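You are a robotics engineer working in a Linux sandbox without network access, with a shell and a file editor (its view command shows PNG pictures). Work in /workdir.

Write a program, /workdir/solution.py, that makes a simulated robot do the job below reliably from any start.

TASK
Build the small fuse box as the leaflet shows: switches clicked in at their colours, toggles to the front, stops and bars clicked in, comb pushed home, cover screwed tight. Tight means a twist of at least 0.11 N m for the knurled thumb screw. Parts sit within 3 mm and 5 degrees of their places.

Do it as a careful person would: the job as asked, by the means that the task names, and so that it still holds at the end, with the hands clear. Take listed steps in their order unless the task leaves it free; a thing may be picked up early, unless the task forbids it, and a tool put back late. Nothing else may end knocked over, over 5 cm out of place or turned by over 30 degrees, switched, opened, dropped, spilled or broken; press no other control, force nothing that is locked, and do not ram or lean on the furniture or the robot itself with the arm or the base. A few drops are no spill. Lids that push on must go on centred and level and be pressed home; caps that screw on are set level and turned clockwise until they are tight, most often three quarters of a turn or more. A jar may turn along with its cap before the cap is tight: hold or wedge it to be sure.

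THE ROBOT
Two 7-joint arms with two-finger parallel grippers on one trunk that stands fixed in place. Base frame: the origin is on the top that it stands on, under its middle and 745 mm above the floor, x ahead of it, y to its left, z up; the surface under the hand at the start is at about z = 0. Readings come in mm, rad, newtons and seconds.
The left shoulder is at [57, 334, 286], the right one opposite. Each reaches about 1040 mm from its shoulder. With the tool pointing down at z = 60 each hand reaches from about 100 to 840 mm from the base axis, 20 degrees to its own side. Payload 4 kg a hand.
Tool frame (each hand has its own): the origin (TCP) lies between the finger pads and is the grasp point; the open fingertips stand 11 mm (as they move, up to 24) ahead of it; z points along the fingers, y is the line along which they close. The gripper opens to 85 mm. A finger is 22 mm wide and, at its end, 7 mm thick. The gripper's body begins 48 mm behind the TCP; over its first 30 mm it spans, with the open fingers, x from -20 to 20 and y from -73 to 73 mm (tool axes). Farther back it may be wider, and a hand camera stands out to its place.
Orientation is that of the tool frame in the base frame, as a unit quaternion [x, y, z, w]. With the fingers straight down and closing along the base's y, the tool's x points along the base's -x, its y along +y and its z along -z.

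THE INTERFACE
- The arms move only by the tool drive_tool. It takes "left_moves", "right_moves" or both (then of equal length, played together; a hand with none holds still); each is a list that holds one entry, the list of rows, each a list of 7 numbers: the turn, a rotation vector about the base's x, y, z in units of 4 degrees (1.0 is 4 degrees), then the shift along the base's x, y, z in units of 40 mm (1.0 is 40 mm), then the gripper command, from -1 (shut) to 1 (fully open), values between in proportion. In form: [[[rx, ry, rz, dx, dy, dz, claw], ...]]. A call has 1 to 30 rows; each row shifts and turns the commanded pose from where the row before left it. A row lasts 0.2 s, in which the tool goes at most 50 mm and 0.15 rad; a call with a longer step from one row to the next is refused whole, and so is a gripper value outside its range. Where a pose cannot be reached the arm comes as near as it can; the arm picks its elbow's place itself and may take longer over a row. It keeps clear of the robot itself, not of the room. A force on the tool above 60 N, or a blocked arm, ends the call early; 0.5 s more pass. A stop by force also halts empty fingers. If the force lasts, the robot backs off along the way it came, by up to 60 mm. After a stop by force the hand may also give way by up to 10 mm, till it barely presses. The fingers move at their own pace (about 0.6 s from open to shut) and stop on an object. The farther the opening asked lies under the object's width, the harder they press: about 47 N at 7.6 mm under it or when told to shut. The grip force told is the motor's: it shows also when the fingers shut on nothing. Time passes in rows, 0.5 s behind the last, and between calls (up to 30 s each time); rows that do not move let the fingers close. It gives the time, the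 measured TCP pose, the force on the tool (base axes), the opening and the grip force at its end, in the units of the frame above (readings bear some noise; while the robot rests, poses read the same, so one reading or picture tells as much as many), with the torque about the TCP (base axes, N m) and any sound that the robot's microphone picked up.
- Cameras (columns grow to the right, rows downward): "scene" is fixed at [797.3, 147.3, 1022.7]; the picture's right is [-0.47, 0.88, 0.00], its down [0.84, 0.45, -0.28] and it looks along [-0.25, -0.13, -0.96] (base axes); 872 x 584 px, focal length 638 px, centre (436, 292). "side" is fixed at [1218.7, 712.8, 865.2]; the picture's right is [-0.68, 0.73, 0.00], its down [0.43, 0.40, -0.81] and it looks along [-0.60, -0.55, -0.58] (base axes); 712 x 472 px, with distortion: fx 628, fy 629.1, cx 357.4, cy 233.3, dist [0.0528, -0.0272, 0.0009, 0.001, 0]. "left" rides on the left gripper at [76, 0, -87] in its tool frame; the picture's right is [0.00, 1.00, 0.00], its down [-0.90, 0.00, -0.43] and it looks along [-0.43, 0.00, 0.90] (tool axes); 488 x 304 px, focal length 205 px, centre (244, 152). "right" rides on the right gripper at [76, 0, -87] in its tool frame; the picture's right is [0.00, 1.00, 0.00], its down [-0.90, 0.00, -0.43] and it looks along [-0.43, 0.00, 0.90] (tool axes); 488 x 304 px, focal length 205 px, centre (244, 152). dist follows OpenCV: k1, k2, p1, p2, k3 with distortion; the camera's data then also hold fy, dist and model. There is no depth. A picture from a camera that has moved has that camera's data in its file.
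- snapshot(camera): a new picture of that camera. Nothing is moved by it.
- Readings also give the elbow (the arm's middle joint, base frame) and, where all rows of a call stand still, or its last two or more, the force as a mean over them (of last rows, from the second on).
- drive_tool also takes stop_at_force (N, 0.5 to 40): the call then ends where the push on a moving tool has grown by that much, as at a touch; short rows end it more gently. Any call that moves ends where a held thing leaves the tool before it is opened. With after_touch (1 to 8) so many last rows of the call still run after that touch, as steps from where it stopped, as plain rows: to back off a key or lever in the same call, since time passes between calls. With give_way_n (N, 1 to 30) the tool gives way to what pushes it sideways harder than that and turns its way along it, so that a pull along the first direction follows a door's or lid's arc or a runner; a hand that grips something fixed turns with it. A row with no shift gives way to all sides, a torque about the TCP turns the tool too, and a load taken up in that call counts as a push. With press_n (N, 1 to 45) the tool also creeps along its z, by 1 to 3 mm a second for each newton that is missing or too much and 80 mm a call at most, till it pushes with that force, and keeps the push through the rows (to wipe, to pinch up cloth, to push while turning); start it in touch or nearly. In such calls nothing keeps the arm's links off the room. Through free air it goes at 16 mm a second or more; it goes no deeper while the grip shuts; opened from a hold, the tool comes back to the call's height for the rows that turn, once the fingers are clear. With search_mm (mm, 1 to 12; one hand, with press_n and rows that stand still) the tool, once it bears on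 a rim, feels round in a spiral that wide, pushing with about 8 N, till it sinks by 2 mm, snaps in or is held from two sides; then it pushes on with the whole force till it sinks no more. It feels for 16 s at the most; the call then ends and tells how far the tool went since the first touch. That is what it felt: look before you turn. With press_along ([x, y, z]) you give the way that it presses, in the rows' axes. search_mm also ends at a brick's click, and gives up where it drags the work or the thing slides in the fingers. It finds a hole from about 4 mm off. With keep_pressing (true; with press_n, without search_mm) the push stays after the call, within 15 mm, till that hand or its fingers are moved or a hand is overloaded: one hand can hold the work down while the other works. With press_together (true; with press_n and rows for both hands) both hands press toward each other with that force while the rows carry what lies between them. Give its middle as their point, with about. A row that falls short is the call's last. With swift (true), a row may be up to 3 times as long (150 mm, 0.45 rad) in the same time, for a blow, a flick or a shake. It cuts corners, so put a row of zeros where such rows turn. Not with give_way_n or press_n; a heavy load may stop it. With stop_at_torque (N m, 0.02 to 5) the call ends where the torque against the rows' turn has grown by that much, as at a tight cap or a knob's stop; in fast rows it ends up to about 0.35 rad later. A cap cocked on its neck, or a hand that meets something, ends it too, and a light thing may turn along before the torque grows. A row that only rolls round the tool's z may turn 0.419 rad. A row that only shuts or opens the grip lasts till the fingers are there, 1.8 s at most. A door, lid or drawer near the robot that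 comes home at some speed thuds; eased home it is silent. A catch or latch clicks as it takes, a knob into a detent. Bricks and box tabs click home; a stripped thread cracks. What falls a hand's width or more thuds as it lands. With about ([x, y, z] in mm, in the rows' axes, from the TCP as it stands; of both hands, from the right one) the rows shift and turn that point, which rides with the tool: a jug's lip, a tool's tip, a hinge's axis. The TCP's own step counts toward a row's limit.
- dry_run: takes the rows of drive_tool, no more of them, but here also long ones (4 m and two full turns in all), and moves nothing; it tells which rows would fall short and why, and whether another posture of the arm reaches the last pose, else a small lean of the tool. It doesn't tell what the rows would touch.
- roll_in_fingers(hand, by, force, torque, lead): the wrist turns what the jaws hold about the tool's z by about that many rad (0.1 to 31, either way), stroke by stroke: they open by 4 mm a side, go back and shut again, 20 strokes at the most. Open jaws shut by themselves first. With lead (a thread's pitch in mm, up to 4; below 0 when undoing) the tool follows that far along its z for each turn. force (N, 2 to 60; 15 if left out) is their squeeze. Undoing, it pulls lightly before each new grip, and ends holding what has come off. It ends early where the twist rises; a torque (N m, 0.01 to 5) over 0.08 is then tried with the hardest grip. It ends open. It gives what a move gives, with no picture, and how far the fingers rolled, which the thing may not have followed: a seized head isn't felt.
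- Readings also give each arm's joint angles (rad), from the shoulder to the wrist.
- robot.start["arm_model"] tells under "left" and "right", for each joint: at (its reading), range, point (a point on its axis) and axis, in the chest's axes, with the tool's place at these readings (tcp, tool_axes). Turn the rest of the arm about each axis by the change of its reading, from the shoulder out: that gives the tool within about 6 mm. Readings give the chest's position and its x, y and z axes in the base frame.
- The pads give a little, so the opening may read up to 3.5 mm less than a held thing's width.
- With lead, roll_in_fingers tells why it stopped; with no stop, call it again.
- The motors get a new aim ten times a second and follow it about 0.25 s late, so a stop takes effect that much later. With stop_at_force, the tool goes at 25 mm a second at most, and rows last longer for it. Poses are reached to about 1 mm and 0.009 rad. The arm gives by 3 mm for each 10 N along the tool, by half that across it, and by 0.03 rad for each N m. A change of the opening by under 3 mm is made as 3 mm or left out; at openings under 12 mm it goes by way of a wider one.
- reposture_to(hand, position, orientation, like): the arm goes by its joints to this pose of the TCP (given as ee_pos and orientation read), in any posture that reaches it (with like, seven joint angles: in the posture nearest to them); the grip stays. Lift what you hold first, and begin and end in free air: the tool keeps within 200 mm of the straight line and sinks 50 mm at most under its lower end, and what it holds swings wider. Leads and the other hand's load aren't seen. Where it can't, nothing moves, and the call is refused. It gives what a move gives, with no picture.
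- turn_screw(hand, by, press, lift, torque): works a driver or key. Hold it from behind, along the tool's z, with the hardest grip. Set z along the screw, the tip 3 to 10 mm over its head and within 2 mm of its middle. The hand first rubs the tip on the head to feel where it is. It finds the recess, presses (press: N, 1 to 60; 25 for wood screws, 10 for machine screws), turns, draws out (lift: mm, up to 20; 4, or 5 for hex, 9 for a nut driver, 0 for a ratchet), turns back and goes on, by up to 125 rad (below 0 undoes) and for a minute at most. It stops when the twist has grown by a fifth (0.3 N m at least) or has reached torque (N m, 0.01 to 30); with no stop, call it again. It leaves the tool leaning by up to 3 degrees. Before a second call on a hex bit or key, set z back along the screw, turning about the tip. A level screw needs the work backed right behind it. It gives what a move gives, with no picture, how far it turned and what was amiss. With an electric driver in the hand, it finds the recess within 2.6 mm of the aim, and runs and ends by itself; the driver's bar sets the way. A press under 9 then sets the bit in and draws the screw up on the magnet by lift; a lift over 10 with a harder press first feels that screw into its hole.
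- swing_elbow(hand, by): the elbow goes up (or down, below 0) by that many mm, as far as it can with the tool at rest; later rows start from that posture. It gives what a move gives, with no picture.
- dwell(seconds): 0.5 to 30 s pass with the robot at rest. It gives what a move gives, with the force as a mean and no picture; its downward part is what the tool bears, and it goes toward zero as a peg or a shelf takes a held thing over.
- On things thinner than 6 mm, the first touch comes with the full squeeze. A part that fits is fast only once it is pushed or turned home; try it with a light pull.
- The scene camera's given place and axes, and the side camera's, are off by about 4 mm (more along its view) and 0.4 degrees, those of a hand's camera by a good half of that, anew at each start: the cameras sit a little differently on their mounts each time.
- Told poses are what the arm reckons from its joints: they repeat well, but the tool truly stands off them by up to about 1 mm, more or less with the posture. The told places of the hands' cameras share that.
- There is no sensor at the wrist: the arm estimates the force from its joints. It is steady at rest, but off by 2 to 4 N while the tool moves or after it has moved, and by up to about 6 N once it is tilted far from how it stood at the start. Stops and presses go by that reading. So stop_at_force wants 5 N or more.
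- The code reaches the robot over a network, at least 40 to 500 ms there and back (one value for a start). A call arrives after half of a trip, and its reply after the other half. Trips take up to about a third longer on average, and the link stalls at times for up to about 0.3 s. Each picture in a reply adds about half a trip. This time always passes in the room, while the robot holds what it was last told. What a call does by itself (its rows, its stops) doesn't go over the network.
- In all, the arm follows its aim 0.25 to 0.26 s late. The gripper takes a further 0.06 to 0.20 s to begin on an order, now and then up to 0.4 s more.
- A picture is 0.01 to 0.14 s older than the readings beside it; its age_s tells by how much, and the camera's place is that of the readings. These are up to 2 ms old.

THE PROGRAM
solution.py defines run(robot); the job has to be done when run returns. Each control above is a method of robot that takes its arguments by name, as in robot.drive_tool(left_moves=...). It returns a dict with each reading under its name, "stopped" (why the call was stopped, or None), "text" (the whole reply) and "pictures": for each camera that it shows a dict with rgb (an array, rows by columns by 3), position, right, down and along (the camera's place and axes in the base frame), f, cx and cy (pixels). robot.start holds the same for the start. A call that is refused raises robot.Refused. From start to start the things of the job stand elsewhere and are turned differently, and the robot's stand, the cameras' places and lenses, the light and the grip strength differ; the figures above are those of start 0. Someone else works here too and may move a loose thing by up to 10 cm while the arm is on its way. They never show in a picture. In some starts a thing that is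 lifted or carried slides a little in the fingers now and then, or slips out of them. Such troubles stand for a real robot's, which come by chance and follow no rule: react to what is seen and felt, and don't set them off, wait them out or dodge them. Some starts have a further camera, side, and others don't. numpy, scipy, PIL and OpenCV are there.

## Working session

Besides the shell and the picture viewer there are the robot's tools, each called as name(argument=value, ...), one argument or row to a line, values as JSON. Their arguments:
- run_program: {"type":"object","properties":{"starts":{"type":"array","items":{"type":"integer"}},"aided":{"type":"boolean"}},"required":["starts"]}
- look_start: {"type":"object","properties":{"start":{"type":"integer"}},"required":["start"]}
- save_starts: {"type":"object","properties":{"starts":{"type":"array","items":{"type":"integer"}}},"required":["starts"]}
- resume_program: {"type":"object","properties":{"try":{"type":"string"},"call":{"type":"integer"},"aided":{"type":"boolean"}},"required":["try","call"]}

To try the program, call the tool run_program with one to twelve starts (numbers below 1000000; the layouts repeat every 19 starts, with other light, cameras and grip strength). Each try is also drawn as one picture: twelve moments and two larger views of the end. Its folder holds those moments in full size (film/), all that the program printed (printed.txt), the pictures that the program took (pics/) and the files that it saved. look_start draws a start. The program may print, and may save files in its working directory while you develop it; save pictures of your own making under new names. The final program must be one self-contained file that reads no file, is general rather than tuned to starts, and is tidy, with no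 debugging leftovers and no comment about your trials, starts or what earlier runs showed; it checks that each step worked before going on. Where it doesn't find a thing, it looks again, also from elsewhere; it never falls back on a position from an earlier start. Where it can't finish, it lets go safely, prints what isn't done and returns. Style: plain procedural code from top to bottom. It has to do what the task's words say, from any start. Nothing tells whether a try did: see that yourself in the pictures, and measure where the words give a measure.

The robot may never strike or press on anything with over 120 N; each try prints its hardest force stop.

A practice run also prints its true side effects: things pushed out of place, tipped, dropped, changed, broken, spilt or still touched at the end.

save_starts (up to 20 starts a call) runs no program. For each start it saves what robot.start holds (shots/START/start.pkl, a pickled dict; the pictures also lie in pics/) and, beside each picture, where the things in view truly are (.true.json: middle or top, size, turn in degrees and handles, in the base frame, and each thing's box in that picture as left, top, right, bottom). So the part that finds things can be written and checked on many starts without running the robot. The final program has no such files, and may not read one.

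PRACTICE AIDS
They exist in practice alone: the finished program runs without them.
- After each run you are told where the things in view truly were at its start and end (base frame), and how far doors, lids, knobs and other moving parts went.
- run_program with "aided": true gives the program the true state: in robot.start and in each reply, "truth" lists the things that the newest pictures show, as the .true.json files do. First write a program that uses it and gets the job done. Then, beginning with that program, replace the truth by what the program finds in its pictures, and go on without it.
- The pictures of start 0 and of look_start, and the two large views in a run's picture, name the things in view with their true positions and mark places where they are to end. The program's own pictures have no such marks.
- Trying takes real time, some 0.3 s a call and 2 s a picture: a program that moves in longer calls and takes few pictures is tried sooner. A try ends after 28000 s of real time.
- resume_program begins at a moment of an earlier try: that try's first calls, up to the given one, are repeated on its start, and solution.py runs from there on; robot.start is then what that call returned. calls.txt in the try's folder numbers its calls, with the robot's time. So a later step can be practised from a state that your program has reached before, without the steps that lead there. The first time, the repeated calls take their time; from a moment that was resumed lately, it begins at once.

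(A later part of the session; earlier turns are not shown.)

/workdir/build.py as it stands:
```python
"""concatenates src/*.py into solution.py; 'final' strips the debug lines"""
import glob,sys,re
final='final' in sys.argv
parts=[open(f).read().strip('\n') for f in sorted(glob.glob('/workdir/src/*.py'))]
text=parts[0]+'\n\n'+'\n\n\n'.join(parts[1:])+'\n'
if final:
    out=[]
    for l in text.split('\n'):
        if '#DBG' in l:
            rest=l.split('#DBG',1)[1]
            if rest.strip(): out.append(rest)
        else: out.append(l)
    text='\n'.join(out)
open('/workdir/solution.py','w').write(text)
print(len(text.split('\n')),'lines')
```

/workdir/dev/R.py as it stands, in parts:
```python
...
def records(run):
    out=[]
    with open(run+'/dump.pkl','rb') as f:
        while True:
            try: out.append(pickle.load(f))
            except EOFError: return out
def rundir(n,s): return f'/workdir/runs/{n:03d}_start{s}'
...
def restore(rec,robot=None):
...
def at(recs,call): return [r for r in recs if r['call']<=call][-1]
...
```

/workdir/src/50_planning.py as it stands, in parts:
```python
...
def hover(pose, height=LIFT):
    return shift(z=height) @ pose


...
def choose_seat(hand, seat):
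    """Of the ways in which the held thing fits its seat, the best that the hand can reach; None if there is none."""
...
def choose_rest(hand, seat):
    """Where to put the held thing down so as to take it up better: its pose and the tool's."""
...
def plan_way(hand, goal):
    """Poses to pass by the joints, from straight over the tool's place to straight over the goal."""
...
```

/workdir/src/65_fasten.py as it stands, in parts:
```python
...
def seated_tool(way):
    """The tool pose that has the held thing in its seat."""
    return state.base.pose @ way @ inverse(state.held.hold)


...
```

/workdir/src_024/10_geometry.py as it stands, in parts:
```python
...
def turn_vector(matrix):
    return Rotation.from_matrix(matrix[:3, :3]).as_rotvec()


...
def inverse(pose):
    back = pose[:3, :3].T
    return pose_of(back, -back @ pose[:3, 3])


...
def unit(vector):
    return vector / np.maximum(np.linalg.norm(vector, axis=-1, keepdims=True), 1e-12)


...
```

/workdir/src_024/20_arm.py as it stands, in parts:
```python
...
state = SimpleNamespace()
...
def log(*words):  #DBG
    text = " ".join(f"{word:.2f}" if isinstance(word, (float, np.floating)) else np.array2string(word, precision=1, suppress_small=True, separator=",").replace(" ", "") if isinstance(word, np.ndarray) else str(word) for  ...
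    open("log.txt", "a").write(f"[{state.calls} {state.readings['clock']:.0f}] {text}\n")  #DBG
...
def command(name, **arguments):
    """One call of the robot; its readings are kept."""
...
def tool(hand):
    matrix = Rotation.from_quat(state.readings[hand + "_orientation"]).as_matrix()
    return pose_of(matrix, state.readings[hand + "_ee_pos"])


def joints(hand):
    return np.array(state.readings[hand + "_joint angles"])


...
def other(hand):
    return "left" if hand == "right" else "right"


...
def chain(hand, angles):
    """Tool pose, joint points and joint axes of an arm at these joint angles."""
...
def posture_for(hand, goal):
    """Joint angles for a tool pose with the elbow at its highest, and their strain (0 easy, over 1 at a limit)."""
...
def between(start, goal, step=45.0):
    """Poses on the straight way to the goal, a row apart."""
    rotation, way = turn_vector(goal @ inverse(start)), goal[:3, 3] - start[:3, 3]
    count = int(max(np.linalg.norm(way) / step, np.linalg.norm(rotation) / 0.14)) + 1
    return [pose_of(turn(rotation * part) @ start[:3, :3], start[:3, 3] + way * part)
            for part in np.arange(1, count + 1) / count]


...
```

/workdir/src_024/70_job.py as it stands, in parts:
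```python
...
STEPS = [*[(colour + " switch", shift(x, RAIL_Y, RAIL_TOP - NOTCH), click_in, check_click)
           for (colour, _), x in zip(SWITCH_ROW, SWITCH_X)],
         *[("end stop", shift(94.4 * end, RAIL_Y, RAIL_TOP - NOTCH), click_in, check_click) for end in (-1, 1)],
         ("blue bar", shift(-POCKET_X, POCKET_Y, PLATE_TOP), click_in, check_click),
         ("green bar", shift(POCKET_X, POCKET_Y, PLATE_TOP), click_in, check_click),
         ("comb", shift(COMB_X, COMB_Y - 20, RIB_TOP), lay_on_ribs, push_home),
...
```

```bash
cd /workdir && ls runs | tail -3; cat runs/031_start2/printed.txt | tail -3; grep -v "  stroke" runs/031_start2/log.txt | cut -c1-170 | head -120; grep "stroke" runs/031_start2/log.txt | awk '{printf "%s:%s/%s ", $4,$5,$6}'
```

```text
029_start8
030_start8
031_start2
record 2.2999999999999545 /workdir/runs/024_start2 669 1007.8 1006.3
[669 1006] resumed /workdir/runs/024_start2 14
[669 1006] ===== screw cpu 1.17 MB 126
[669 1006] plan right cost 1.14 grip 22 True tool [701.1,-51.,161.3] 120.00 lean 0.08
[672 1009]   rests [0 0 1]:0.90/1.22 [0 1 0]:0.48/0.83 [ 0  0 -1]:0.78/1.15
[672 1009]   spot right screw [699.6,-48.3,22.] -3.04 up 1.00 share 0.90 like 0.34
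[672 1009] plan right cost 1.12 grip 22 True tool [699.6,-48.3,161.3] 120.00 lean 0.08
[678 1018]   near [0.4,0.1,-0.] 0.00 share 0.87 wide 38
[683 1023]   gripped 21.30 F [-0.4,-2.,-0.2] err [-0.1,-0.1,-0.1]
[685 1026]   hold [-0.,0.,0.] [0.,-0.,0.] share 0.67 [66,6,9,11,17,20,16] w 21.30
[688 1030]   hold [0.,0.4,0.1] [-0.,-0.,0.] share 0.66 [65,13,4,2,11,11,12] w 21.30
[688 1030]   base [0.7,-0.9,-0.6] [-0.1,-0.1,0.1] share 0.85
[693 1037]   base [-0.1,-0.1,-0.2] [-0.2,-0.,0.] share 0.72
[693 1037]   lined up [0.1,-0.2,-0.3] 0.17
[695 1040]   feel 0.00 0.00 [-0.2,-1.,1.6] [0.5,-0.9,0.4]
[696 1041]   felt in [0.3,-1.,-0.3] [-1.8,-3.3,7.2]
[698 1043]   thread True [0.6,-0.8,-0.4] pulled [-0.1,-0.1,0.] [2.3,-1.1,-6.7]
[705 1052]   base [-0.1,0.2,0.] [0.,-0.,0.1] share 0.83
[705 1052]   sits [-0.2,0.5,-0.] 0.01 share 0.93
[869 1248]   base [-0.8,1.9,-0.1] [0.,0.,-0.6] share 0.78
[869 1248]   sits [-0.7,0.5,-0.] 0.01 share 0.85
[869 1248] ===== screw cpu 6.38 MB 145
[869 1248] plan right cost 1.50 grip 22 True tool [726.8,-110.5,163.6] 60.00 lean 20.00
[874 1255]   rests [0 0 1]:0.83/1.25 [0 1 0]:0.44/0.90 [ 0  0 -1]:0.88/1.32
[874 1255]   spot right screw [703.6,-110.4,22.] 4.96 up 1.00 share 0.83 like 0.47
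[874 1255] plan right cost 0.35 grip 22 True tool [703.6,-110.4,161.3] 60.00 lean 0.08
[879 1260]   rests [0 0 1]:0.73/1.06 [0 1 0]:0.48/0.83 [ 0  0 -1]:0.93/1.32
[879 1260]   spot right screw [701.6,-112.3,22.] 2.96 up -1.00 share 0.93 like 0.36
[879 1260] plan right cost 7.75 grip 22 False tool [695.9,-122.2,150.] 60.00 lean 45.00
[884 1269]   rests [0 0 1]:1.00/1.42 [0 1 0]:0.33/0.73 [ 0  0 -1]:1.00/1.48
[884 1269]   spot right screw [700.7,-113.2,22.] 20.96 up 1.00 share 1.00 like 0.44
[884 1269] plan right cost 0.33 grip 22 True tool [700.7,-113.2,161.3] 60.00 lean 0.08
[889 1276]   rests [0 0 1]:0.70/1.07 [0 1 0]:0.46/0.83 [ 0  0 -1]:0.95/1.36
[889 1276]   spot right screw [701.5,-112.1,22.] 20.96 up -1.00 share 0.95 like 0.36
[889 1276] plan right cost 7.74 grip 22 False tool [695.8,-122.,150.] 60.00 lean 45.00
[894 1286]   rests [0 0 1]:1.00/1.42 [0 1 0]:0.35/0.76 [ 0  0 -1]:0.87/1.35
[894 1286]   spot right screw [700.7,-113.5,22.] 10.96 up 1.00 share 1.00 like 0.45
[894 1286] plan right cost 0.33 grip 22 True tool [700.7,-113.5,161.3] 60.00 lean 0.08
[899 1293]   rests [0 0 1]:0.66/1.01 [0 1 0]:0.39/0.75 [ 0  0 -1]:0.93/1.34
[899 1293]   spot right screw [701.7,-112.5,22.] 0.96 up -1.00 share 0.93 like 0.36
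[899 1293] plan right cost 7.74 grip 22 False tool [696.,-122.4,150.] 60.00 lean 45.00
[904 1302]   rests [0 0 1]:1.00/1.43 [0 1 0]:0.36/0.77 [ 0  0 -1]:0.94/1.44
[904 1302]   spot right screw [700.5,-113.6,22.] 16.00 up 1.00 share 1.00 like 0.44
[904 1302] plan right cost 0.33 grip 22 True tool [700.5,-113.6,161.3] 60.00 lean 0.08
[909 1309]   rests [0 0 1]:0.67/1.01 [0 1 0]:0.37/0.76 [ 0  0 -1]:0.98/1.39
[909 1309]   spot right screw [701.8,-112.4,22.] 24.96 up -1.00 share 0.98 like 0.36
[909 1309] plan right cost 7.74 grip 22 False tool [696.1,-122.3,150.] 60.00 lean 45.00
[913 1318]   rests [0 0 1]:1.00/1.43 [0 1 0]:0.37/0.77 [ 0  0 -1]:0.90/1.39
[913 1318]   spot right screw [700.9,-113.3,22.] -8.00 up 1.00 share 1.00 like 0.43
[913 1318] plan right cost 0.34 grip 22 True tool [700.9,-113.3,161.3] 60.00 lean 0.08
[918 1325]   rests [0 0 1]:0.70/1.07 [0 1 0]:0.40/0.79 [ 0  0 -1]:0.86/1.29
[918 1325]   spot right screw [701.8,-112.7,22.] 20.00 up -1.00 share 0.86 like 0.37
[918 1325] plan right cost 7.74 grip 22 False tool [696.,-122.6,150.] 60.00 lean 45.00
[921 1332]   rests [0 0 1]:1.00/1.41 [0 1 0]:0.32/0.72 [ 0  0 -1]:0.91/1.40
[921 1332]   spot right screw [700.8,-113.4,22.] 9.04 up 1.00 share 1.00 like 0.44
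[921 1332] plan right cost 0.33 grip 22 True tool [700.8,-113.4,161.3] 60.00 lean 0.08
[926 1339]   rests [0 0 1]:0.70/1.05 [0 1 0]:0.39/0.77 [ 0  0 -1]:0.85/1.26
[926 1339]   spot right screw [701.5,-112.5,22.] 15.04 up -1.00 share 0.85 like 0.36
[926 1339] plan right cost 7.74 grip 22 False tool [695.8,-122.4,150.] 60.00 lean 45.00
[931 1349]   rests [0 0 1]:1.00/1.43 [0 1 0]:0.33/0.72 [ 0  0 -1]:0.91/1.38
[931 1349]   spot right screw [700.8,-113.3,22.] 21.04 up 1.00 share 1.00 like 0.43
[931 1349] plan right cost 0.33 grip 22 True tool [700.8,-113.3,161.3] 60.00 lean 0.08
[935 1355]   rests [0 0 1]:0.70/1.05 [0 1 0]:0.47/0.85 [ 0  0 -1]:0.88/1.28
[935 1355]   spot right screw [701.7,-112.6,22.] 2.96 up -1.00 share 0.88 like 0.36
[935 1355] plan right cost 7.74 grip 22 False tool [696.,-122.5,150.] 60.00 lean 45.00
[939 1364]   rests [0 0 1]:1.00/1.42 [0 1 0]:0.35/0.75 [ 0  0 -1]:0.91/1.39
[939 1364]   spot right screw [701.,-113.4,22.] 27.04 up 1.00 share 1.00 like 0.44
[939 1364] plan right cost 0.34 grip 22 True tool [701.,-113.4,161.3] 60.00 lean 0.08
[944 1371]   rests [0 0 1]:0.67/1.00 [0 1 0]:0.44/0.80 [ 0  0 -1]:0.95/1.36
[944 1371]   spot right screw [701.6,-112.3,22.] 8.96 up -1.00 share 0.95 like 0.36
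[944 1371] plan right cost 7.74 grip 22 False tool [695.9,-122.2,150.] 60.00 lean 45.00
[949 1380]   rests [0 0 1]:1.00/1.44 [0 1 0]:0.39/0.77 [ 0  0 -1]:0.90/1.39
[949 1380]   spot right screw [700.9,-113.1,22.] 22.00 up 1.00 share 1.00 like 0.43
[949 1380] plan right cost 0.34 grip 22 True tool [700.9,-113.1,161.3] 60.00 lean 0.08
[952 1385]   rests [0 0 1]:0.70/1.05 [0 1 0]:0.37/0.77 [ 0  0 -1]:0.88/1.29
[952 1385]   spot right screw [701.6,-112.5,22.] 24.00 up -1.00 share 0.88 like 0.35
[952 1385] plan right cost 7.74 grip 22 False tool [695.8,-122.4,150.] 60.00 lean 45.00
[955 1393]   rests [0 0 1]:1.00/1.43 [0 1 0]:0.34/0.74 [ 0  0 -1]:0.91/1.40
[955 1393]   spot right screw [700.8,-113.5,22.] 11.04 up 1.00 share 1.00 like 0.44
[955 1393] plan right cost 0.33 grip 22 True tool [700.8,-113.5,161.3] 60.00 lean 0.08
[960 1400]   rests [0 0 1]:0.67/1.01 [0 1 0]:0.47/0.84 [ 0  0 -1]:0.95/1.36
[960 1400]   spot right screw [701.7,-112.7,22.] 30.00 up -1.00 share 0.95 like 0.36
[960 1400] plan right cost 7.74 grip 22 False tool [696.,-122.6,150.] 60.00 lean 45.00
[965 1409]   rests [0 0 1]:1.00/1.42 [0 1 0]:0.43/0.80 [ 0  0 -1]:0.91/1.39
[965 1409]   spot right screw [700.7,-113.6,22.] 12.00 up 1.00 share 1.00 like 0.44
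[965 1409] plan right cost 0.33 grip 22 True tool [700.7,-113.6,161.3] 60.00 lean 0.08
[970 1416]   rests [0 0 1]:0.66/1.01 [0 1 0]:0.40/0.78 [ 0  0 -1]:0.93/1.34
[970 1416]   spot right screw [701.7,-112.6,22.] 24.00 up -1.00 share 0.93 like 0.36
[970 1416] plan right cost 7.74 grip 22 False tool [696.,-122.5,150.] 60.00 lean 45.00
[975 1425]   rests [0 0 1]:1.00/1.42 [0 1 0]:0.49/0.88 [ 0  0 -1]:0.88/1.35
[975 1425]   spot right screw [700.8,-113.4,22.] 38.96 up 1.00 share 1.00 like 0.43
[975 1425] plan right cost 0.34 grip 22 True tool [700.8,-113.4,161.3] 60.00 lean 0.08
[980 1433]   rests [0 0 1]:0.70/1.05 [0 1 0]:0.44/0.84 [ 0  0 -1]:0.88/1.31
[980 1433]   spot right screw [701.9,-112.6,22.] 27.04 up -1.00 share 0.88 like 0.37
[980 1433] plan right cost 7.74 grip 22 False tool [696.2,-122.5,150.] 60.00 lean 45.00
[984 1441]   rests [0 0 1]:1.00/1.41 [0 1 0]:0.36/0.76 [ 0  0 -1]:0.94/1.41
[984 1441]   spot right screw [700.9,-113.6,22.] 22.00 up 1.00 share 1.00 like 0.44
[984 1441] plan right cost 0.33 grip 22 True tool [700.9,-113.6,161.3] 60.00 lean 0.08
[987 1446]   rests [0 0 1]:0.70/1.07 [0 1 0]:0.48/0.86 [ 0  0 -1]:0.93/1.36
[987 1446]   spot right screw [701.6,-112.5,22.] 36.96 up -1.00 share 0.93 like 0.38
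[987 1446] plan right cost 7.74 grip 22 False tool [695.9,-122.4,150.] 60.00 lean 45.00
[990 1454]   rests [0 0 1]:1.00/1.42 [0 1 0]:0.39/0.77 [ 0  0 -1]:0.94/1.41
[990 1454]   spot right screw [700.8,-113.2,22.] 28.00 up 1.00 share 1.00 like 0.43
[990 1454] plan right cost 0.33 grip 22 True tool [700.8,-113.2,161.3] 60.00 lean 0.08
[993 1460]   rests [0 0 1]:0.67/1.01 [0 1 0]:0.44/0.83 [ 0  0 -1]:0.85/1.28
[993 1460]   spot right screw [701.6,-112.8,22.] 15.04 up -1.00 share 0.85 like 0.37
[993 1460] plan right cost 7.74 grip 22 False tool [695.9,-122.7,150.] 60.00 lean 45.00
[998 1469]   rests [0 0 1]:1.00/1.43 [0 1 0]:0.27/0.67 [ 0  0 -1]:1.00/1.48
[998 1469]   spot right screw [700.8,-113.3,22.] 17.04 up 1.00 share 1.00 like 0.43
[998 1469] plan right cost 0.34 grip 22 True tool [700.8,-113.3,161.3] 60.00 lean 0.08
[1003 1476]   rests [0 0 1]:0.70/1.05 [0 1 0]:0.41/0.78 [ 0  0 -1]:0.88/1.27
[1003 1476]   spot right screw [701.6,-112.6,22.] 6.00 up -1.00 share 0.88 like 0.35
[1003 1476] plan right cost 7.74 grip 22 False tool [695.9,-122.5,150.] 60.00 lean 45.00
[1008 1485]   rests [0 0 1]:1.00/1.41 [0 1 0]:0.40/0.75 [ 0  0 -1]:0.90/1.37
[1008 1485]   spot right screw [700.8,-113.2,22.] 13.04 up 1.00 share 1.00 like 0.43
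[1008 1485] plan right cost 0.33 grip 22 True tool [700.8,-113.2,161.3] 60.00 lean 0.08
[1013 1492]   rests [0 0 1]:0.63/0.98 [0 1 0]:0.44/0.81 [ 0  0 -1]:0.93/1.33
[1013 1492]   spot right screw [701.7,-112.4,22.] 32.00 up -1.00 share 0.93 like 0.36
[1013 1492] plan right cost 7.74 grip 22 False tool [696.,-122.3,150.] 60.00 lean 45.00
[1018 1502]   rests [0 0 1]:1.00/1.42 [0 1 0]:0.34/0.74 [ 0  0 -1]:0.91/1.40
[1018 1502]   spot right screw [700.8,-113.3,22.] 4.00 up 1.00 share 1.00 like 0.43
1:0.08/0.02 2:0.05/0.02 3:-0.05/0.02 4:0.11/-0.14 5:0.04/0.11 6:-0.01/-0.30 7:0.12/-0.14 8:0.04/0.18 9:0.06/0.11 10:0.00/0.11 11:-0.11/0.11 12:0.06/-0.30 13:-0.01/0.27 14:-0.14/0.02 15:-0.09/-0.14 16:0.06/0.27 17:0.00/0.18 18:0.00/0.11 19:0.01/-0.14 20:-0.11/0.02 21:-0.08/0.11 22:-0.01/-0.39 23:0.04/0.18 24:0.00/0.11 25:-0.05/0.11 26:0.04/0.02 27:-0.12/-0.14 28:0.06/-0.14 29:0.00/-0.14 30:-0.12/-0.14 31:0.00/0.02 32:-0.05/0.02 33:0.00/0.18 34:0.01/0.18 35:-0.06/-0.23 36:0.17/0.75 37:0.17/0.43 38:0.04/0.27 1:-0.02/0.14 2:-0.06/0.14 3:-0.12/-0.11 4:0.07/-0.18 5:0.01/-0.43 6:0.02/-0.27 7:-0.07/-0.18 8:-0.06/-0.34 9:0.04/-0.18 10:-0.07/-0.27 11:0.07/-0.02 12:-0.05/-0.11 13:0.05/-0.18 14:-0.04/-0.02 15:0.09/-0.11 16:0.08/-0.18 17:0.11/-0.43 18:-0.04/-0.18 19:-0.03/-0.11 20:-0.11/-0.27 21:-0.03/-0.11 22:0.05/-0.02 23:0.01/-0.27 24:-0.05/-0.18 25:0.03/-0.18 26:0.03/-0.43 27:-0.01/-0.27 28:0.02/-0.43 29:0.11/0.14 30:-0.04/-0.18 31:-0.05/-0.18 32:0.08/-0.27 33:0.11/-0.11 34:0.14/-0.02 35:-0.05/-0.34 36:0.31/0.23 37:0.66/0.72 
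```

```bash
cd /workdir && grep -v "  stroke" runs/031_start2/log.txt | awk -F'[][ ]' '$2>1018' | grep -v "rests\|spot right\|^\[[0-9 ]*\] plan" | cut -c1-150 | head -60; cat runs/031_start2/printed.txt
```

```text
[1135 1706]   near [0.7,0.1,0.] 0.00 share 0.73 wide 38
[1140 1711]   gripped 21.60 F [-1.2,-0.8,-0.7] err [-0.8,0.3,0.2]
[1142 1714]   hold [-0.,-0.2,-0.5] [0.,-0.,0.] share 0.74 [73,55,50,51,45,36,42] w 21.60
[1142 1714] put down at [290.,111.,19.4] 90.07 z row [-0.,1.,-0.] tool z [63.6,0.1,-63.6]
[1144 1718] REFUSED it found no way there; nothing moved
[1146 1725] REFUSED it found no way there; nothing moved
[1149 1732] REFUSED it found no way there; nothing moved
[1150 1732] REFUSED it found no way there; nothing moved
[1151 1732] REFUSED it found no way there; nothing moved
[1152 1732] REFUSED it found no way there; nothing moved
[1153 1732] REFUSED it found no way there; nothing moved
[1154 1732] REFUSED it found no way there; nothing moved
[1155 1732] REFUSED it found no way there; nothing moved
[1156 1732]   swung? 0.82 0.09 0.06 0.14 0.27
[1156 1732]   hold [-1.6,0.5,-0.8] [-0.,0.8,-0.] share 0.82 [39,14,3,14,5,5,0] w 21.60
[1157 1732]   * drive_tool stopped in row 4 (right hand): the force on the tool changed by as much as was asked; the  [] 
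[1159 1744] no plan 1
[1173 1772] inspect [576.,-46.,19.4] ['screw'] 3
[1173 1772]   tumbled screw [586.9,-37.1,91.7] z row [6.6,2.7,7.] share 0.43 like 0.30 over -2.65
[1173 1772]   tumbled screw [586.4,-37.3,91.3] z row [-7.7,2.7,5.8] share 0.29 like 0.31 over -1.67
[1173 1772]   tumbled screw [587.6,-37.5,92.5] z row [2.,8.1,5.5] share 0.40 like 0.30 over -0.18
[1173 1772]   tumbled screw [576.7,-33.3,93.4] z row [-6.1,7.9,-0.1] share 0.83 like 0.34 over -0.63
[1173 1772]   tumbled screw [587.2,-37.2,92.] z row [6.3,4.,6.6] share 0.40 like 0.30 over -1.90
[1173 1772]   tumbled screw [587.,-37.8,92.2] z row [3.7,-6.6,6.5] share 0.37 like 0.29 over -1.61
[1178 1781]   askew [576.8,-33.2,93.3] share 0.89
[1184 1790]   near [-0.2,-0.3,0.2] 1.04 share 0.77 wide 38
[1189 1796]   gripped 21.30 F [-0.1,-2.1,0.8] err [-0.4,0.4,0.4]
[1191 1799]   hold [-0.1,-0.4,-0.3] [-0.,0.,-0.] share 0.65 [64,31,37,30,16,20,16] w 21.30
[1191 1799] put down at [690.,-227.,19.4] -44.93 z row [-0.,1.,0.] tool z [-0.,-0.,-90.]
[1196 1810]   hold [-0.1,0.6,-0.7] [0.,0.,-0.] share 0.74 [74,13,15,23,24,17,7] w 21.30
[1208 1832]   near [0.6,0.3,-0.] 0.36 share 0.80 wide 38
[1211 1836]   gripped 21.30 F [-0.1,-1.7,0.4] err [-0.,0.1,0.8]
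[1213 1839]   hold [-0.1,0.3,-0.2] [-0.,-0.,-0.] share 0.70 [70,20,2,9,6,10,0] w 21.30
[1214 1839] REFUSED it found no way there; nothing moved
[1217 1854] REFUSED it found no way there; nothing moved
[1223 1871]   hold [0.1,-0.3,0.7] [0.,-0.,0.] share 0.97 [97,25,11,5,5,8,5] w 21.30
[1223 1871]   base [-0.5,0.9,0.9] [0.1,0.1,-0.4] share 0.81
[1228 1879]   base [0.1,-0.4,0.2] [-0.1,-0.2,0.2] share 0.73
[1228 1879]   lined up [-0.,-0.4,0.6] 0.30
[1232 1884]   feel 0.00 0.00 [0.,-0.2,2.1] [-0.9,-2.5,0.1]
[1233 1885]   felt in [0.8,-0.8,-3.4] [0.6,-4.,4.7]
[1235 1887]   thread True [5.2,7.2,-3.2] pulled [0.,-0.2,0.1] [0.6,-2.1,-9.7]
[1244 1898]   base [0.2,0.8,-0.3] [0.1,0.1,-0.1] share 0.75
[1244 1898]   sits [-0.8,0.2,-0.] 0.01 share 0.88
[1404 2085]   base [-1.2,2.2,-0.3] [0.1,0.,0.6] share 0.77
[1404 2085]   sits [-0.5,0.2,-0.] 0.00 share 0.87
[1404 2085] END 16 cpu 121.10
record 2.2999999999999545 /workdir/runs/024_start2 669 1007.8 1006.3
```

```bash
cd /workdir/dev && cat > t20.py <<'E'
from R import *
recs=records(rundir(31,2))
for c in (1142,1156,1213,1223):
    p=restore(at(recs,c)); h=state.held.hand
    print(c,h,tool(h)[:3,3],tool(h)[:3,2],tool(h)[:3,0],'j',joints(h),'model',posture_for(h,tool(h))[0], 'other',tool(other(h))[:3,3])
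    seat=STEPS[-1][1]
    if c==1142: goal=hover(choose_rest(h,seat)[1])
    elif c==1213: goal=hover(seated_tool(choose_seat(h,seat)))
    else: continue
    for q in plan_way(h,goal): print('   ',q[:3,3],q[:3,2],q[:3,0],*posture_for(h,q))
print(state.arms['right'].range.T, state.arms['right'].shoulder)
E
python t20.py; grep -c REFUSED ../runs/02[34]_*/log.txt
```

```text
1142 right [ 695.8 -122.1  149.9] [ 0.35  0.61 -0.71] [0.36 0.61 0.71] j [ 0.02  0.79 -0.02  1.53 -1.14  0.71  1.88] model [ 0.03  0.79 -0.    1.53 -1.15  0.72  1.88] other [453.3 604.7 380. ]
    [ 695.8 -122.1  160. ] [ 0.35  0.61 -0.71] [0.36 0.61 0.71] [ 0.03  0.77 -0.    1.53 -1.13  0.73  1.85] 0.0
    [ 695.8 -122.1  160. ] [ 0.71  0.   -0.71] [-0.71 -0.   -0.71] [ 0.46  0.67 -0.    1.76 -1.52 -0.32 -1.96] 0.19950355424573252
    [277.01 110.98 160.  ] [ 0.71  0.   -0.71] [-0.71 -0.   -0.71] [ 1.57  0.63 -0.    1.85  1.02  0.98  0.83] 0.0
1156 right [ 695.3 -121.9  160. ] [ 0.71 -0.   -0.71] [-0.71 -0.   -0.71] j [ 0.45  0.67 -0.02  1.76 -1.51 -0.34 -1.96] model [ 0.47  0.67 -0.    1.76 -1.53 -0.33 -1.96] other [453.4 604.7 380. ]
1213 right [ 675.9 -240.4  151.4] [ 0.43  0.44 -0.79] [-0.56 -0.56 -0.61] j [-0.1   0.67 -0.    1.68 -1.03  0.59 -1.43] model [-0.09  0.67 -0.    1.68 -1.03  0.59 -1.43] other [453.3 604.7 380. ]
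    [ 675.9 -240.4  151.4] [ 0.43  0.44 -0.79] [-0.56 -0.56 -0.61] [-0.09  0.67 -0.    1.68 -1.03  0.59 -1.43] 0.0
    [396.15  69.76 224.41] [ 0.43  0.44 -0.79] [-0.56 -0.56 -0.61] [ 0.92  0.27 -0.    2.09  0.57  0.15  2.48] 0.6320007595642186
    [396.15  69.76 224.41] [ 0.76 -0.21 -0.62] [ 0.59 -0.17  0.79] [ 1.36  0.62 -0.    1.7   1.02  1.17 -2.23] 0.0
1223 right [395.9  69.6 224.7] [ 0.76 -0.21 -0.61] [ 0.59 -0.16  0.79] j [ 1.37  0.62  0.03  1.7   1.01  1.16 -2.21] model [ 1.36  0.62 -0.    1.7   1.02  1.18 -2.22] other [453.4 604.7 380. ]
[[-3.05 -2.2  -3.05  0.03 -3.05 -2.04 -3.05]
 [ 3.05  2.2   3.05  2.53  3.05  2.04  3.05]] [  59.9 -330.   285.7]
../runs/023_start0/log.txt:0
../runs/023_start1/log.txt:0
../runs/023_start2/log.txt:1
../runs/023_start3/log.txt:0
../runs/024_start0/log.txt:0
../runs/024_start1/log.txt:1
../runs/024_start10/log.txt:2
../runs/024_start11/log.txt:0
../runs/024_start2/log.txt:2
../runs/024_start8/log.txt:0
```

```bash
cd /workdir/dev && cat > t21.py <<'E'
from R import *
recs=records(rundir(31,2)); restore(at(recs,1142))
def rep(a,b):
    a,b=np.array(a),np.array(b)
    P=np.array([chain('right',a+(b-a)*t)[0][:3,3] for t in np.linspace(0,1,21)]); d=unit(P[-1]-P[0])
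    t=np.clip((P-P[0])@d,0,np.linalg.norm(P[-1]-P[0]))
    print('dev %.0f sink %.0f'%(np.linalg.norm(P-P[0]-t[:,None]*d,axis=1).max(), min(P[0,2],P[-1,2])-P[:,2].min()), P[::5].round().tolist())
A=[0.02,0.79,-0.02,1.53,-1.14,0.71,1.88];B=[0.46,0.67,0,1.76,-1.52,-0.32,-1.96];C=[1.57,0.63,0,1.85,1.02,0.98,0.83]
rep(A,B);rep(B,C)
B,C=np.array(B),np.array(C)
for t in (.5,.25): rep(B,B+(C-B)*t)
rep(A,C)
D=[-0.09,0.67,0,1.68,-1.03,0.59,-1.43];E=[0.92,0.27,0,2.09,0.57,0.15,2.48];F=[1.36,0.62,0,1.7,1.02,1.17,-2.23]
rep(D,E);rep(E,F);rep(D,F)
E
python t21.py; grep -n "" ../runs/031_start2/calls.txt | sed -n '1143,1157p;1213,1223p' | cut -d: -f2 | tr '\n' ';'; grep -h -B1 -A1 REFUSED ../runs/024_*/log.txt | cut -c1-140
```

```text
dev 34 sink 5 [[697.0, -122.0, 149.0], [716.0, -105.0, 145.0], [723.0, -100.0, 145.0], [716.0, -106.0, 149.0], [696.0, -122.0, 158.0]]
dev 138 sink 86 [[696.0, -122.0, 158.0], [546.0, 115.0, 140.0], [336.0, 163.0, 90.0], [254.0, 97.0, 77.0], [278.0, 110.0, 159.0]]
dev 96 sink 0 [[696.0, -122.0, 158.0], [643.0, 14.0, 156.0], [546.0, 115.0, 140.0], [434.0, 164.0, 115.0], [336.0, 163.0, 90.0]]
dev 28 sink 0 [[696.0, -122.0, 158.0], [676.0, -51.0, 159.0], [643.0, 14.0, 156.0], [598.0, 70.0, 150.0], [546.0, 115.0, 140.0]]
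dev 107 sink 84 [[697.0, -122.0, 149.0], [499.0, 3.0, 89.0], [364.0, 9.0, 66.0], [321.0, 18.0, 90.0], [278.0, 110.0, 159.0]]
dev 29 sink 8 [[677.0, -236.0, 151.0], [602.0, -155.0, 143.0], [544.0, -88.0, 158.0], [484.0, -12.0, 188.0], [395.0, 71.0, 223.0]]
dev 43 sink 41 [[395.0, 71.0, 223.0], [386.0, 65.0, 192.0], [386.0, 59.0, 181.0], [392.0, 60.0, 192.0], [393.0, 71.0, 222.0]]
dev 125 sink 56 [[677.0, -236.0, 151.0], [534.0, -90.0, 110.0], [427.0, -57.0, 96.0], [403.0, -33.0, 131.0], [393.0, 71.0, 222.0]]
1143 1740.2 s drive_tool;1144 1741.2 s drive_tool;1145 1744.1 s drive_tool;1146 1745.7 s drive_tool;1147 1751.8 s reposture_to;1148 1752.8 s drive_tool;1149 1753.5 s drive_tool;1150 1754.3 s drive_tool;1151 1754.3 s snapshot;1152 1763.9 s reposture_to;1153 1764.7 s drive_tool;1154 1764.7 s snapshot;1155 1769.8 s reposture_to;1156 1770.6 s drive_tool;1157 1771.3 s drive_tool;1213 1880.9 s drive_tool;1214 1881.7 s drive_tool;1215 1882.4 s drive_tool;1216 1883.8 s drive_tool;1217 1884.6 s drive_tool;1218 1886.4 s drive_tool;1219 1887.1 s drive_tool;1220 1887.9 s drive_tool;1221 1888.9 s drive_tool;1222 1891.8 s drive_tool;1223 1892.6 s drive_tool;[533 815] put down at [559.,313.,19.8] 44.90 z row [-0.,0.,1.] tool z [50.1,-50.2,-55.4]
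[534 815] REFUSED it found no way there; nothing moved
[540 830]   hold [0.1,0.,0.5] [-0.,-0.,0.] share 0.94 [93,90,56,35,23,25,28] w 79.90
--
[389 692] put down at [664.,213.,26.] 45.01 z row [-0.,0.,1.] tool z [21.8,-21.8,-84.6]
[390 692] REFUSED it found no way there; nothing moved
[394 709]   hold [-0.,0.3,-0.1] [-0.,-0.,0.1] share 0.68 [68,52,51,55,45,44,46] w 8.00
--
[646 1108] put down at [748.,181.,20.] -134.99 z row [0.,1.,0.] tool z [36.,-36.,-74.2]
[647 1108] REFUSED it found no way there; nothing moved
[653 1124]   swung? 0.37 0.39
--
[114 219] put down at [325.,203.,46.] -134.93 z row [0.,-0.,1.] tool z [50.1,50.2,-55.4]
[116 221] REFUSED it found no way there; nothing moved
[118 225] REFUSED it found no way there; nothing moved
[124 231]   hold [0.4,-0.6,1.4] [-0.,-0.,-0.] share 0.83 [82,34,19,10,4,3,5] w 44.70
```

```bash
cd /workdir && sed -n '1135,1143p' runs/031_start2/calls.txt | tr '\n' ';'; cat > dev/x_ref.py <<'E'
def experiment():
    h = 'right'
    def go(j, tag):
        j = np.array(j, float); pose = chain(h, j)[0]
        try:
            t = state.readings['clock']
            command("reposture_to", hand=h, position=pose[:3, 3].tolist(), like=j.tolist(), orientation=Rotation.from_matrix(pose[:3, :3]).as_quat().tolist())
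            log(tag, 'ok', joints(h) * 100, state.readings['clock'] - t); return True
        except state.robot.Refused as e:
            log(tag, 'refused', j * 100, str(e)[:300]); return False
    def dry(j, tag):
        goal = chain(h, np.array(j))[0]; rows, last = [], tool(h)
        for pose in between(last, goal):
            rows.append([*map(float, np.degrees(turn_vector(pose @ inverse(last))) / 4), *map(float, (pose[:3, 3] - last[:3, 3]) / 40), -1.0]); last = pose
        r = state.robot.dry_run(right_moves=[rows]); log(tag, 'dry', r['text'][:400], list(r))
    B = joints(h); C = np.array([1.57,0.63,0,1.85,1.02,0.98,0.83])
    log('at', B * 100, tool(h)[:3, 3])
    dry(C, 'C')
    for k in range(7):
        d = np.zeros(7); d[k] = (C - B)[k] * 0.25 if k != 2 else 0
        if k != 2 and go(B + d, 'joint %d' % k): go(B, 'back')
    for t in (0.1, 0.2, 0.35, 0.5):
        if go(B + (C - B) * t, 'part %.2f' % t): go(B, 'back')
    up = posture_for(h, hover(tool(h), 100))[0]; C2 = posture_for(h, hover(chain(h, C)[0], 100))[0]
    go(up, 'up'); go(C2, 'C high')
E
echo "{'resume':31,'experiment':'x_ref.py'}" > dev/test.txt; python build.py
```

```text
1135 1711.3 s drive_tool;1136 1714.3 s drive_tool;1137 1714.3 s snapshot;1138 1717.6 s drive_tool;1139 1724.6 s reposture_to;1140 1728.2 s reposture_to;1141 1731.7 s reposture_to;1142 1732.1 s snapshot;1143 1740.2 s drive_tool;1949 lines
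```

resume_program(
  try="031_start2",
  call=1142,
)

```text
start 2: the program ran to its end; ended at 1756 s after 20 calls; force stops 0; side effects: fusebox thumb0 is still touched; picture: runs/032_start2/film.png
truly, at the start (base frame, mm): fuse box base middle [497.0, -12.0, 46.0], turned 135.0 degrees; busbar comb middle [813.0, -170.0, 16.0], turned 135.0 degrees; fuse box cover middle [677.0, -242.0, 43.0], turned 135.0 degrees; main switch middle [348.0, 171.0, 46.0], turned 135.0 degrees; earth trip middle [314.0, 226.0, 27.0], turned 108.0 degrees; orange breaker middle [308.0, 46.0, 46.0], turned 135.0 degrees; yellow breaker middle [272.0, 81.0, 46.0], turned 135.0 degrees; yellow breaker middle [390.0, 129.0, 46.0], turned 135.0 degrees; orange breaker middle [201.0, 152.0, 46.0], turned 135.0 degrees; purple breaker middle [237.0, 117.0, 46.0], turned 135.0 degrees; purple breaker middle [166.0, 187.0, 46.0], turned 135.0 degrees; rail end stop middle [234.0, 255.0, 26.0], turned -135.0 degrees; rail end stop middle [264.0, 285.0, 26.0], turned -135.0 degrees; neutral bar middle [424.0, 219.0, 20.0], turned 135.0 degrees; earth bar middle [343.0, 301.0, 20.0], turned 135.0 degrees; knurled thumb screw middle [730.0, -101.0, 22.0], turned -170.0 degrees
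truly, at the end (base frame, mm): fuse box base middle [497.0, -14.0, 46.0], turned 134.0 degrees; fuse box cover middle [497.0, -12.0, 67.0], turned 134.0 degrees; main switch middle [544.0, -69.0, 72.0], turned 135.0 degrees; earth trip middle [519.0, -43.0, 72.0], turned 134.0 degrees; orange breaker middle [500.0, -24.0, 72.0], turned 134.0 degrees; yellow breaker middle [475.0, 2.0, 72.0], turned 134.0 degrees; yellow breaker middle [487.0, -11.0, 72.0], turned 134.0 degrees; orange breaker middle [462.0, 15.0, 72.0], turned 135.0 degrees; purple breaker middle [450.0, 28.0, 72.0], turned 135.0 degrees; purple breaker middle [437.0, 41.0, 72.0], turned 134.0 degrees; rail end stop middle [427.0, 50.0, 52.0], turned -46.0 degrees; knurled thumb screw middle [710.0, -122.0, 150.0], turned 90.0 degrees; knurled thumb screw middle [573.0, -98.0, 85.0], turned 79.0 degrees; fuse box kit board middle [502.0, -7.0, 11.0], turned 135.0 degrees; fuse box leaflet middle [305.0, -228.0, 133.0], turned 139.0 degrees
record 1.3000000000002387 /workdir/runs/031_start2 1156 1731.7 1731.6
```

```bash
cd /workdir && cut -c1-520 runs/032_start2/log.txt
```

```text
[1156 1732] resumed /workdir/runs/031_start2 15
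[1156 1732] at [44.7,66.8,-2.1,176.3,-150.4,-33.3,-196.3] [695.7,-122.1,159.5]
[1156 1732] C dry every row is in reach ['stopped', 'text', 'every row is in reach', 'pictures']
[1157 1733] joint 0 ok [72.4,67.,-3.1,176.1,-151.5,-34.6,-195.1] 1.70
[1158 1735] back ok [44.7,66.7,-1.7,176.1,-152.,-32.6,-194.6] 1.60
[1159 1736] joint 1 ok [45.2,65.8,-1.4,176.3,-150.6,-33.,-196.2] 0.80
[1160 1736] back ok [44.9,66.7,-1.4,176.1,-151.8,-32.5,-195.] 0.80
[1161 1737] joint 3 ok [45.6,67.,-1.,178.7,-148.5,-33.2,-198.4] 0.80
[1162 1738] back ok [44.9,66.7,-1.4,176.1,-152.7,-32.5,-194.1] 0.80
[1163 1741] joint 4 ok [44.9,66.7,-2.1,176.1,-88.8,-33.2,-195.] 2.60
[1164 1743] back ok [44.5,66.8,-2.3,175.9,-152.4,-33.2,-194.1] 2.60
[1165 1745] joint 5 ok [43.3,66.8,-4.2,176.3,-149.4,-1.6,-197.] 1.70
[1166 1747] back ok [45.2,66.8,-1.6,176.1,-151.5,-33.3,-195.7] 1.70
[1167 1749] joint 6 ok [44.9,66.7,-2.1,176.1,-151.8,-33.3,-125.8] 2.70
[1168 1752] back ok [44.5,66.7,-2.3,176.1,-151.5,-33.,-195.] 2.80
[1169 1754] part 0.10 ok [54.8,66.5,-3.5,177.2,-125.8,-20.9,-166.9] 1.50
[1170 1755] back ok [45.,66.8,-1.6,176.3,-150.3,-33.3,-196.5] 1.60
[1171 1755] part 0.20 refused [67.2,66.,-1.7,178.,-99.9,-7.,-140.4] it found no way there; nothing moved
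[1172 1755] part 0.35 refused [84.,65.5,-1.4,179.3,-62.1,12.7,-98.5] it found no way there; nothing moved
[1173 1755] part 0.50 refused [100.8,64.9,-1.1,180.7,-24.2,32.3,-56.6] it found no way there; nothing moved
[1174 1755] up refused [46.4,50.8,-0.,165.4,94.3,40.7,190.8] it found no way there; nothing moved
[1175 1755] C high refused [157.3,46.,-0.,174.1,89.1,114.4,109.] it found no way there; nothing moved
```

```bash
cd /workdir && cat > dev/x_ref.py <<'E'
def experiment():
    h = 'right'
    def go(j, tag, like=True):
        j = np.array(j, float); pose = chain(h, j)[0]
        try:
            t = state.readings['clock']
            command("reposture_to", hand=h, position=pose[:3, 3].tolist(), orientation=Rotation.from_matrix(pose[:3, :3]).as_quat().tolist(), **({'like': j.tolist()} if like else {}))
            log(tag, 'ok', joints(h) * 100, pose[:3, 3], state.readings['clock'] - t); return True
        except state.robot.Refused as e:
            log(tag, 'refused', j * 100, pose[:3, 3], str(e)[:30]); return False
    B = joints(h); C = np.array([1.57,0.63,0,1.85,1.02,0.98,0.83])
    d = C - B
    for m in ([0,0,0,0,1,0,1], [1,0,0,0,1,0,0], [1,0,0,0,0,0,1], [1,0,0,0,0,1,0], [0,0,0,0,1,1,1]):
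        if go(B + 0.25 * d * m, str(m)): go(B, 'back')
    for dz in (0.03, 0.06, 0.12, 0.2):
        u = np.array([0, -dz, 0, 0, 0, 0, 0])
        go(B + u, 'up')
        for t in (0.2, 0.5, 1.0):
            if go(B + u + d * t, 'part %.2f' % t): go(B + u, 'back')
E
python build.py
```

```text
1949 lines
```

resume_program(
  try="031_start2",
  call=1142,
)

```text
start 2: the program ran to its end; ended at 1752 s after 24 calls; force stops 0; side effects: fusebox thumb0 is still touched; picture: runs/033_start2/film.png
truly, at the start (base frame, mm): fuse box base middle [497.0, -12.0, 46.0], turned 135.0 degrees; busbar comb middle [813.0, -170.0, 16.0], turned 135.0 degrees; fuse box cover middle [677.0, -242.0, 43.0], turned 135.0 degrees; main switch middle [348.0, 171.0, 46.0], turned 135.0 degrees; earth trip middle [314.0, 226.0, 27.0], turned 108.0 degrees; orange breaker middle [308.0, 46.0, 46.0], turned 135.0 degrees; yellow breaker middle [272.0, 81.0, 46.0], turned 135.0 degrees; yellow breaker middle [390.0, 129.0, 46.0], turned 135.0 degrees; orange breaker middle [201.0, 152.0, 46.0], turned 135.0 degrees; purple breaker middle [237.0, 117.0, 46.0], turned 135.0 degrees; purple breaker middle [166.0, 187.0, 46.0], turned 135.0 degrees; rail end stop middle [234.0, 255.0, 26.0], turned -135.0 degrees; rail end stop middle [264.0, 285.0, 26.0], turned -135.0 degrees; neutral bar middle [424.0, 219.0, 20.0], turned 135.0 degrees; earth bar middle [343.0, 301.0, 20.0], turned 135.0 degrees; knurled thumb screw middle [730.0, -101.0, 22.0], turned -170.0 degrees
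truly, at the end (base frame, mm): fuse box base middle [497.0, -14.0, 46.0], turned 134.0 degrees; fuse box cover middle [497.0, -12.0, 67.0], turned 134.0 degrees; main switch middle [544.0, -69.0, 72.0], turned 135.0 degrees; earth trip middle [519.0, -43.0, 72.0], turned 134.0 degrees; orange breaker middle [500.0, -24.0, 72.0], turned 134.0 degrees; yellow breaker middle [475.0, 2.0, 72.0], turned 134.0 degrees; yellow breaker middle [487.0, -11.0, 72.0], turned 134.0 degrees; orange breaker middle [462.0, 15.0, 72.0], turned 135.0 degrees; purple breaker middle [450.0, 28.0, 72.0], turned 135.0 degrees; purple breaker middle [437.0, 41.0, 72.0], turned 134.0 degrees; rail end stop middle [427.0, 50.0, 52.0], turned -46.0 degrees; knurled thumb screw middle [722.0, -116.0, 287.0], turned 71.0 degrees; knurled thumb screw middle [573.0, -98.0, 85.0], turned 79.0 degrees; fuse box kit board middle [502.0, -7.0, 11.0], turned 135.0 degrees
record 0.9000000000001478 /workdir/runs/031_start2 1156 1731.7 1731.6
```

```bash
cd /workdir && grep -v "back ok" runs/033_start2/log.txt | cut -c1-140
```

```text
[1156 1732] resumed /workdir/runs/031_start2 15
[1157 1732] [0, 0, 0, 0, 1, 0, 1] refused [44.7,66.8,-2.1,176.3,-87.3,-33.3,-126.5] [724.9,-81.8,198.1] it found no way there; nothing
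[1158 1734] [1, 0, 0, 0, 1, 0, 0] ok [69.1,67.,-7.3,176.6,-88.,-35.6,-193.7] [630.1,92.7,198.1] 2.80
[1160 1740] [1, 0, 0, 0, 0, 0, 1] ok [72.3,66.8,-3.,176.1,-150.8,-33.9,-125.8] [613.3,45.9,159.8] 2.70
[1162 1745] [1, 0, 0, 0, 0, 1, 0] ok [72.6,66.8,-2.3,176.3,-148.5,-0.3,-197.9] [550.2,123.3,143.9] 2.40
[1164 1748] [0, 0, 0, 0, 1, 1, 1] refused [44.7,66.8,-2.1,176.3,-87.3,-0.5,-126.5] [656.9,-29.5,144.4] it found no way there; nothing
[1165 1748] up ok [45.,63.7,-1.9,175.6,-154.3,-33.3,-192.5] [698.9,-120.7,179.8] 0.80
[1166 1748] part 0.20 refused [67.2,63.,-1.7,178.,-99.9,-7.,-140.4] [591.,83.3,169.9] it found no way there; nothing
[1167 1748] part 0.50 refused [100.8,61.9,-1.1,180.7,-24.2,32.3,-56.6] [338.1,169.3,107.7] it found no way there; nothing
[1168 1748] part 1.00 refused [157.,60.,0.,185.,102.,98.,83.] [278.2,113.8,172.3] it found no way there; nothing
[1169 1749] up ok [45.4,60.9,-1.4,176.3,-150.4,-33.3,-196.5] [701.5,-119.4,199.8] 1.00
[1170 1749] part 0.20 refused [67.2,60.,-1.7,178.,-99.9,-7.,-140.4] [593.5,85.3,190.1] it found no way there; nothing
[1171 1749] part 0.50 refused [100.8,58.9,-1.1,180.7,-24.2,32.3,-56.6] [340.8,173.6,124.9] it found no way there; nothing
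[1172 1749] part 1.00 refused [157.,57.,0.,185.,102.,98.,83.] [278.2,117.,185.7] it found no way there; nothing
[1173 1750] up ok [45.,54.8,-1.6,176.1,-152.,-32.8,-195.] [705.1,-117.7,240.1] 1.10
[1174 1750] part 0.20 refused [67.2,54.,-1.7,178.,-99.9,-7.,-140.4] [597.,88.1,230.8] it found no way there; nothing
[1175 1750] part 0.50 refused [100.8,52.9,-1.1,180.7,-24.2,32.3,-56.6] [345.4,180.9,159.7] it found no way there; nothing
[1176 1750] part 1.00 refused [157.,51.,0.,185.,102.,98.,83.] [278.3,122.2,212.7] it found no way there; nothing
[1177 1752] up ok [45.,46.8,-1.7,175.9,-153.1,-33.2,-193.7] [706.5,-117.1,294.1] 1.10
[1178 1752] part 0.20 refused [67.2,46.,-1.7,178.,-99.9,-7.,-140.4] [598.8,89.5,285.4] it found no way there; nothing
[1179 1752] part 0.50 refused [100.8,44.9,-1.1,180.7,-24.2,32.3,-56.6] [349.8,187.8,206.8] it found no way there; nothing
[1180 1752] part 1.00 refused [157.,43.,0.,185.,102.,98.,83.] [278.3,126.6,249.1] it found no way there; nothing
```

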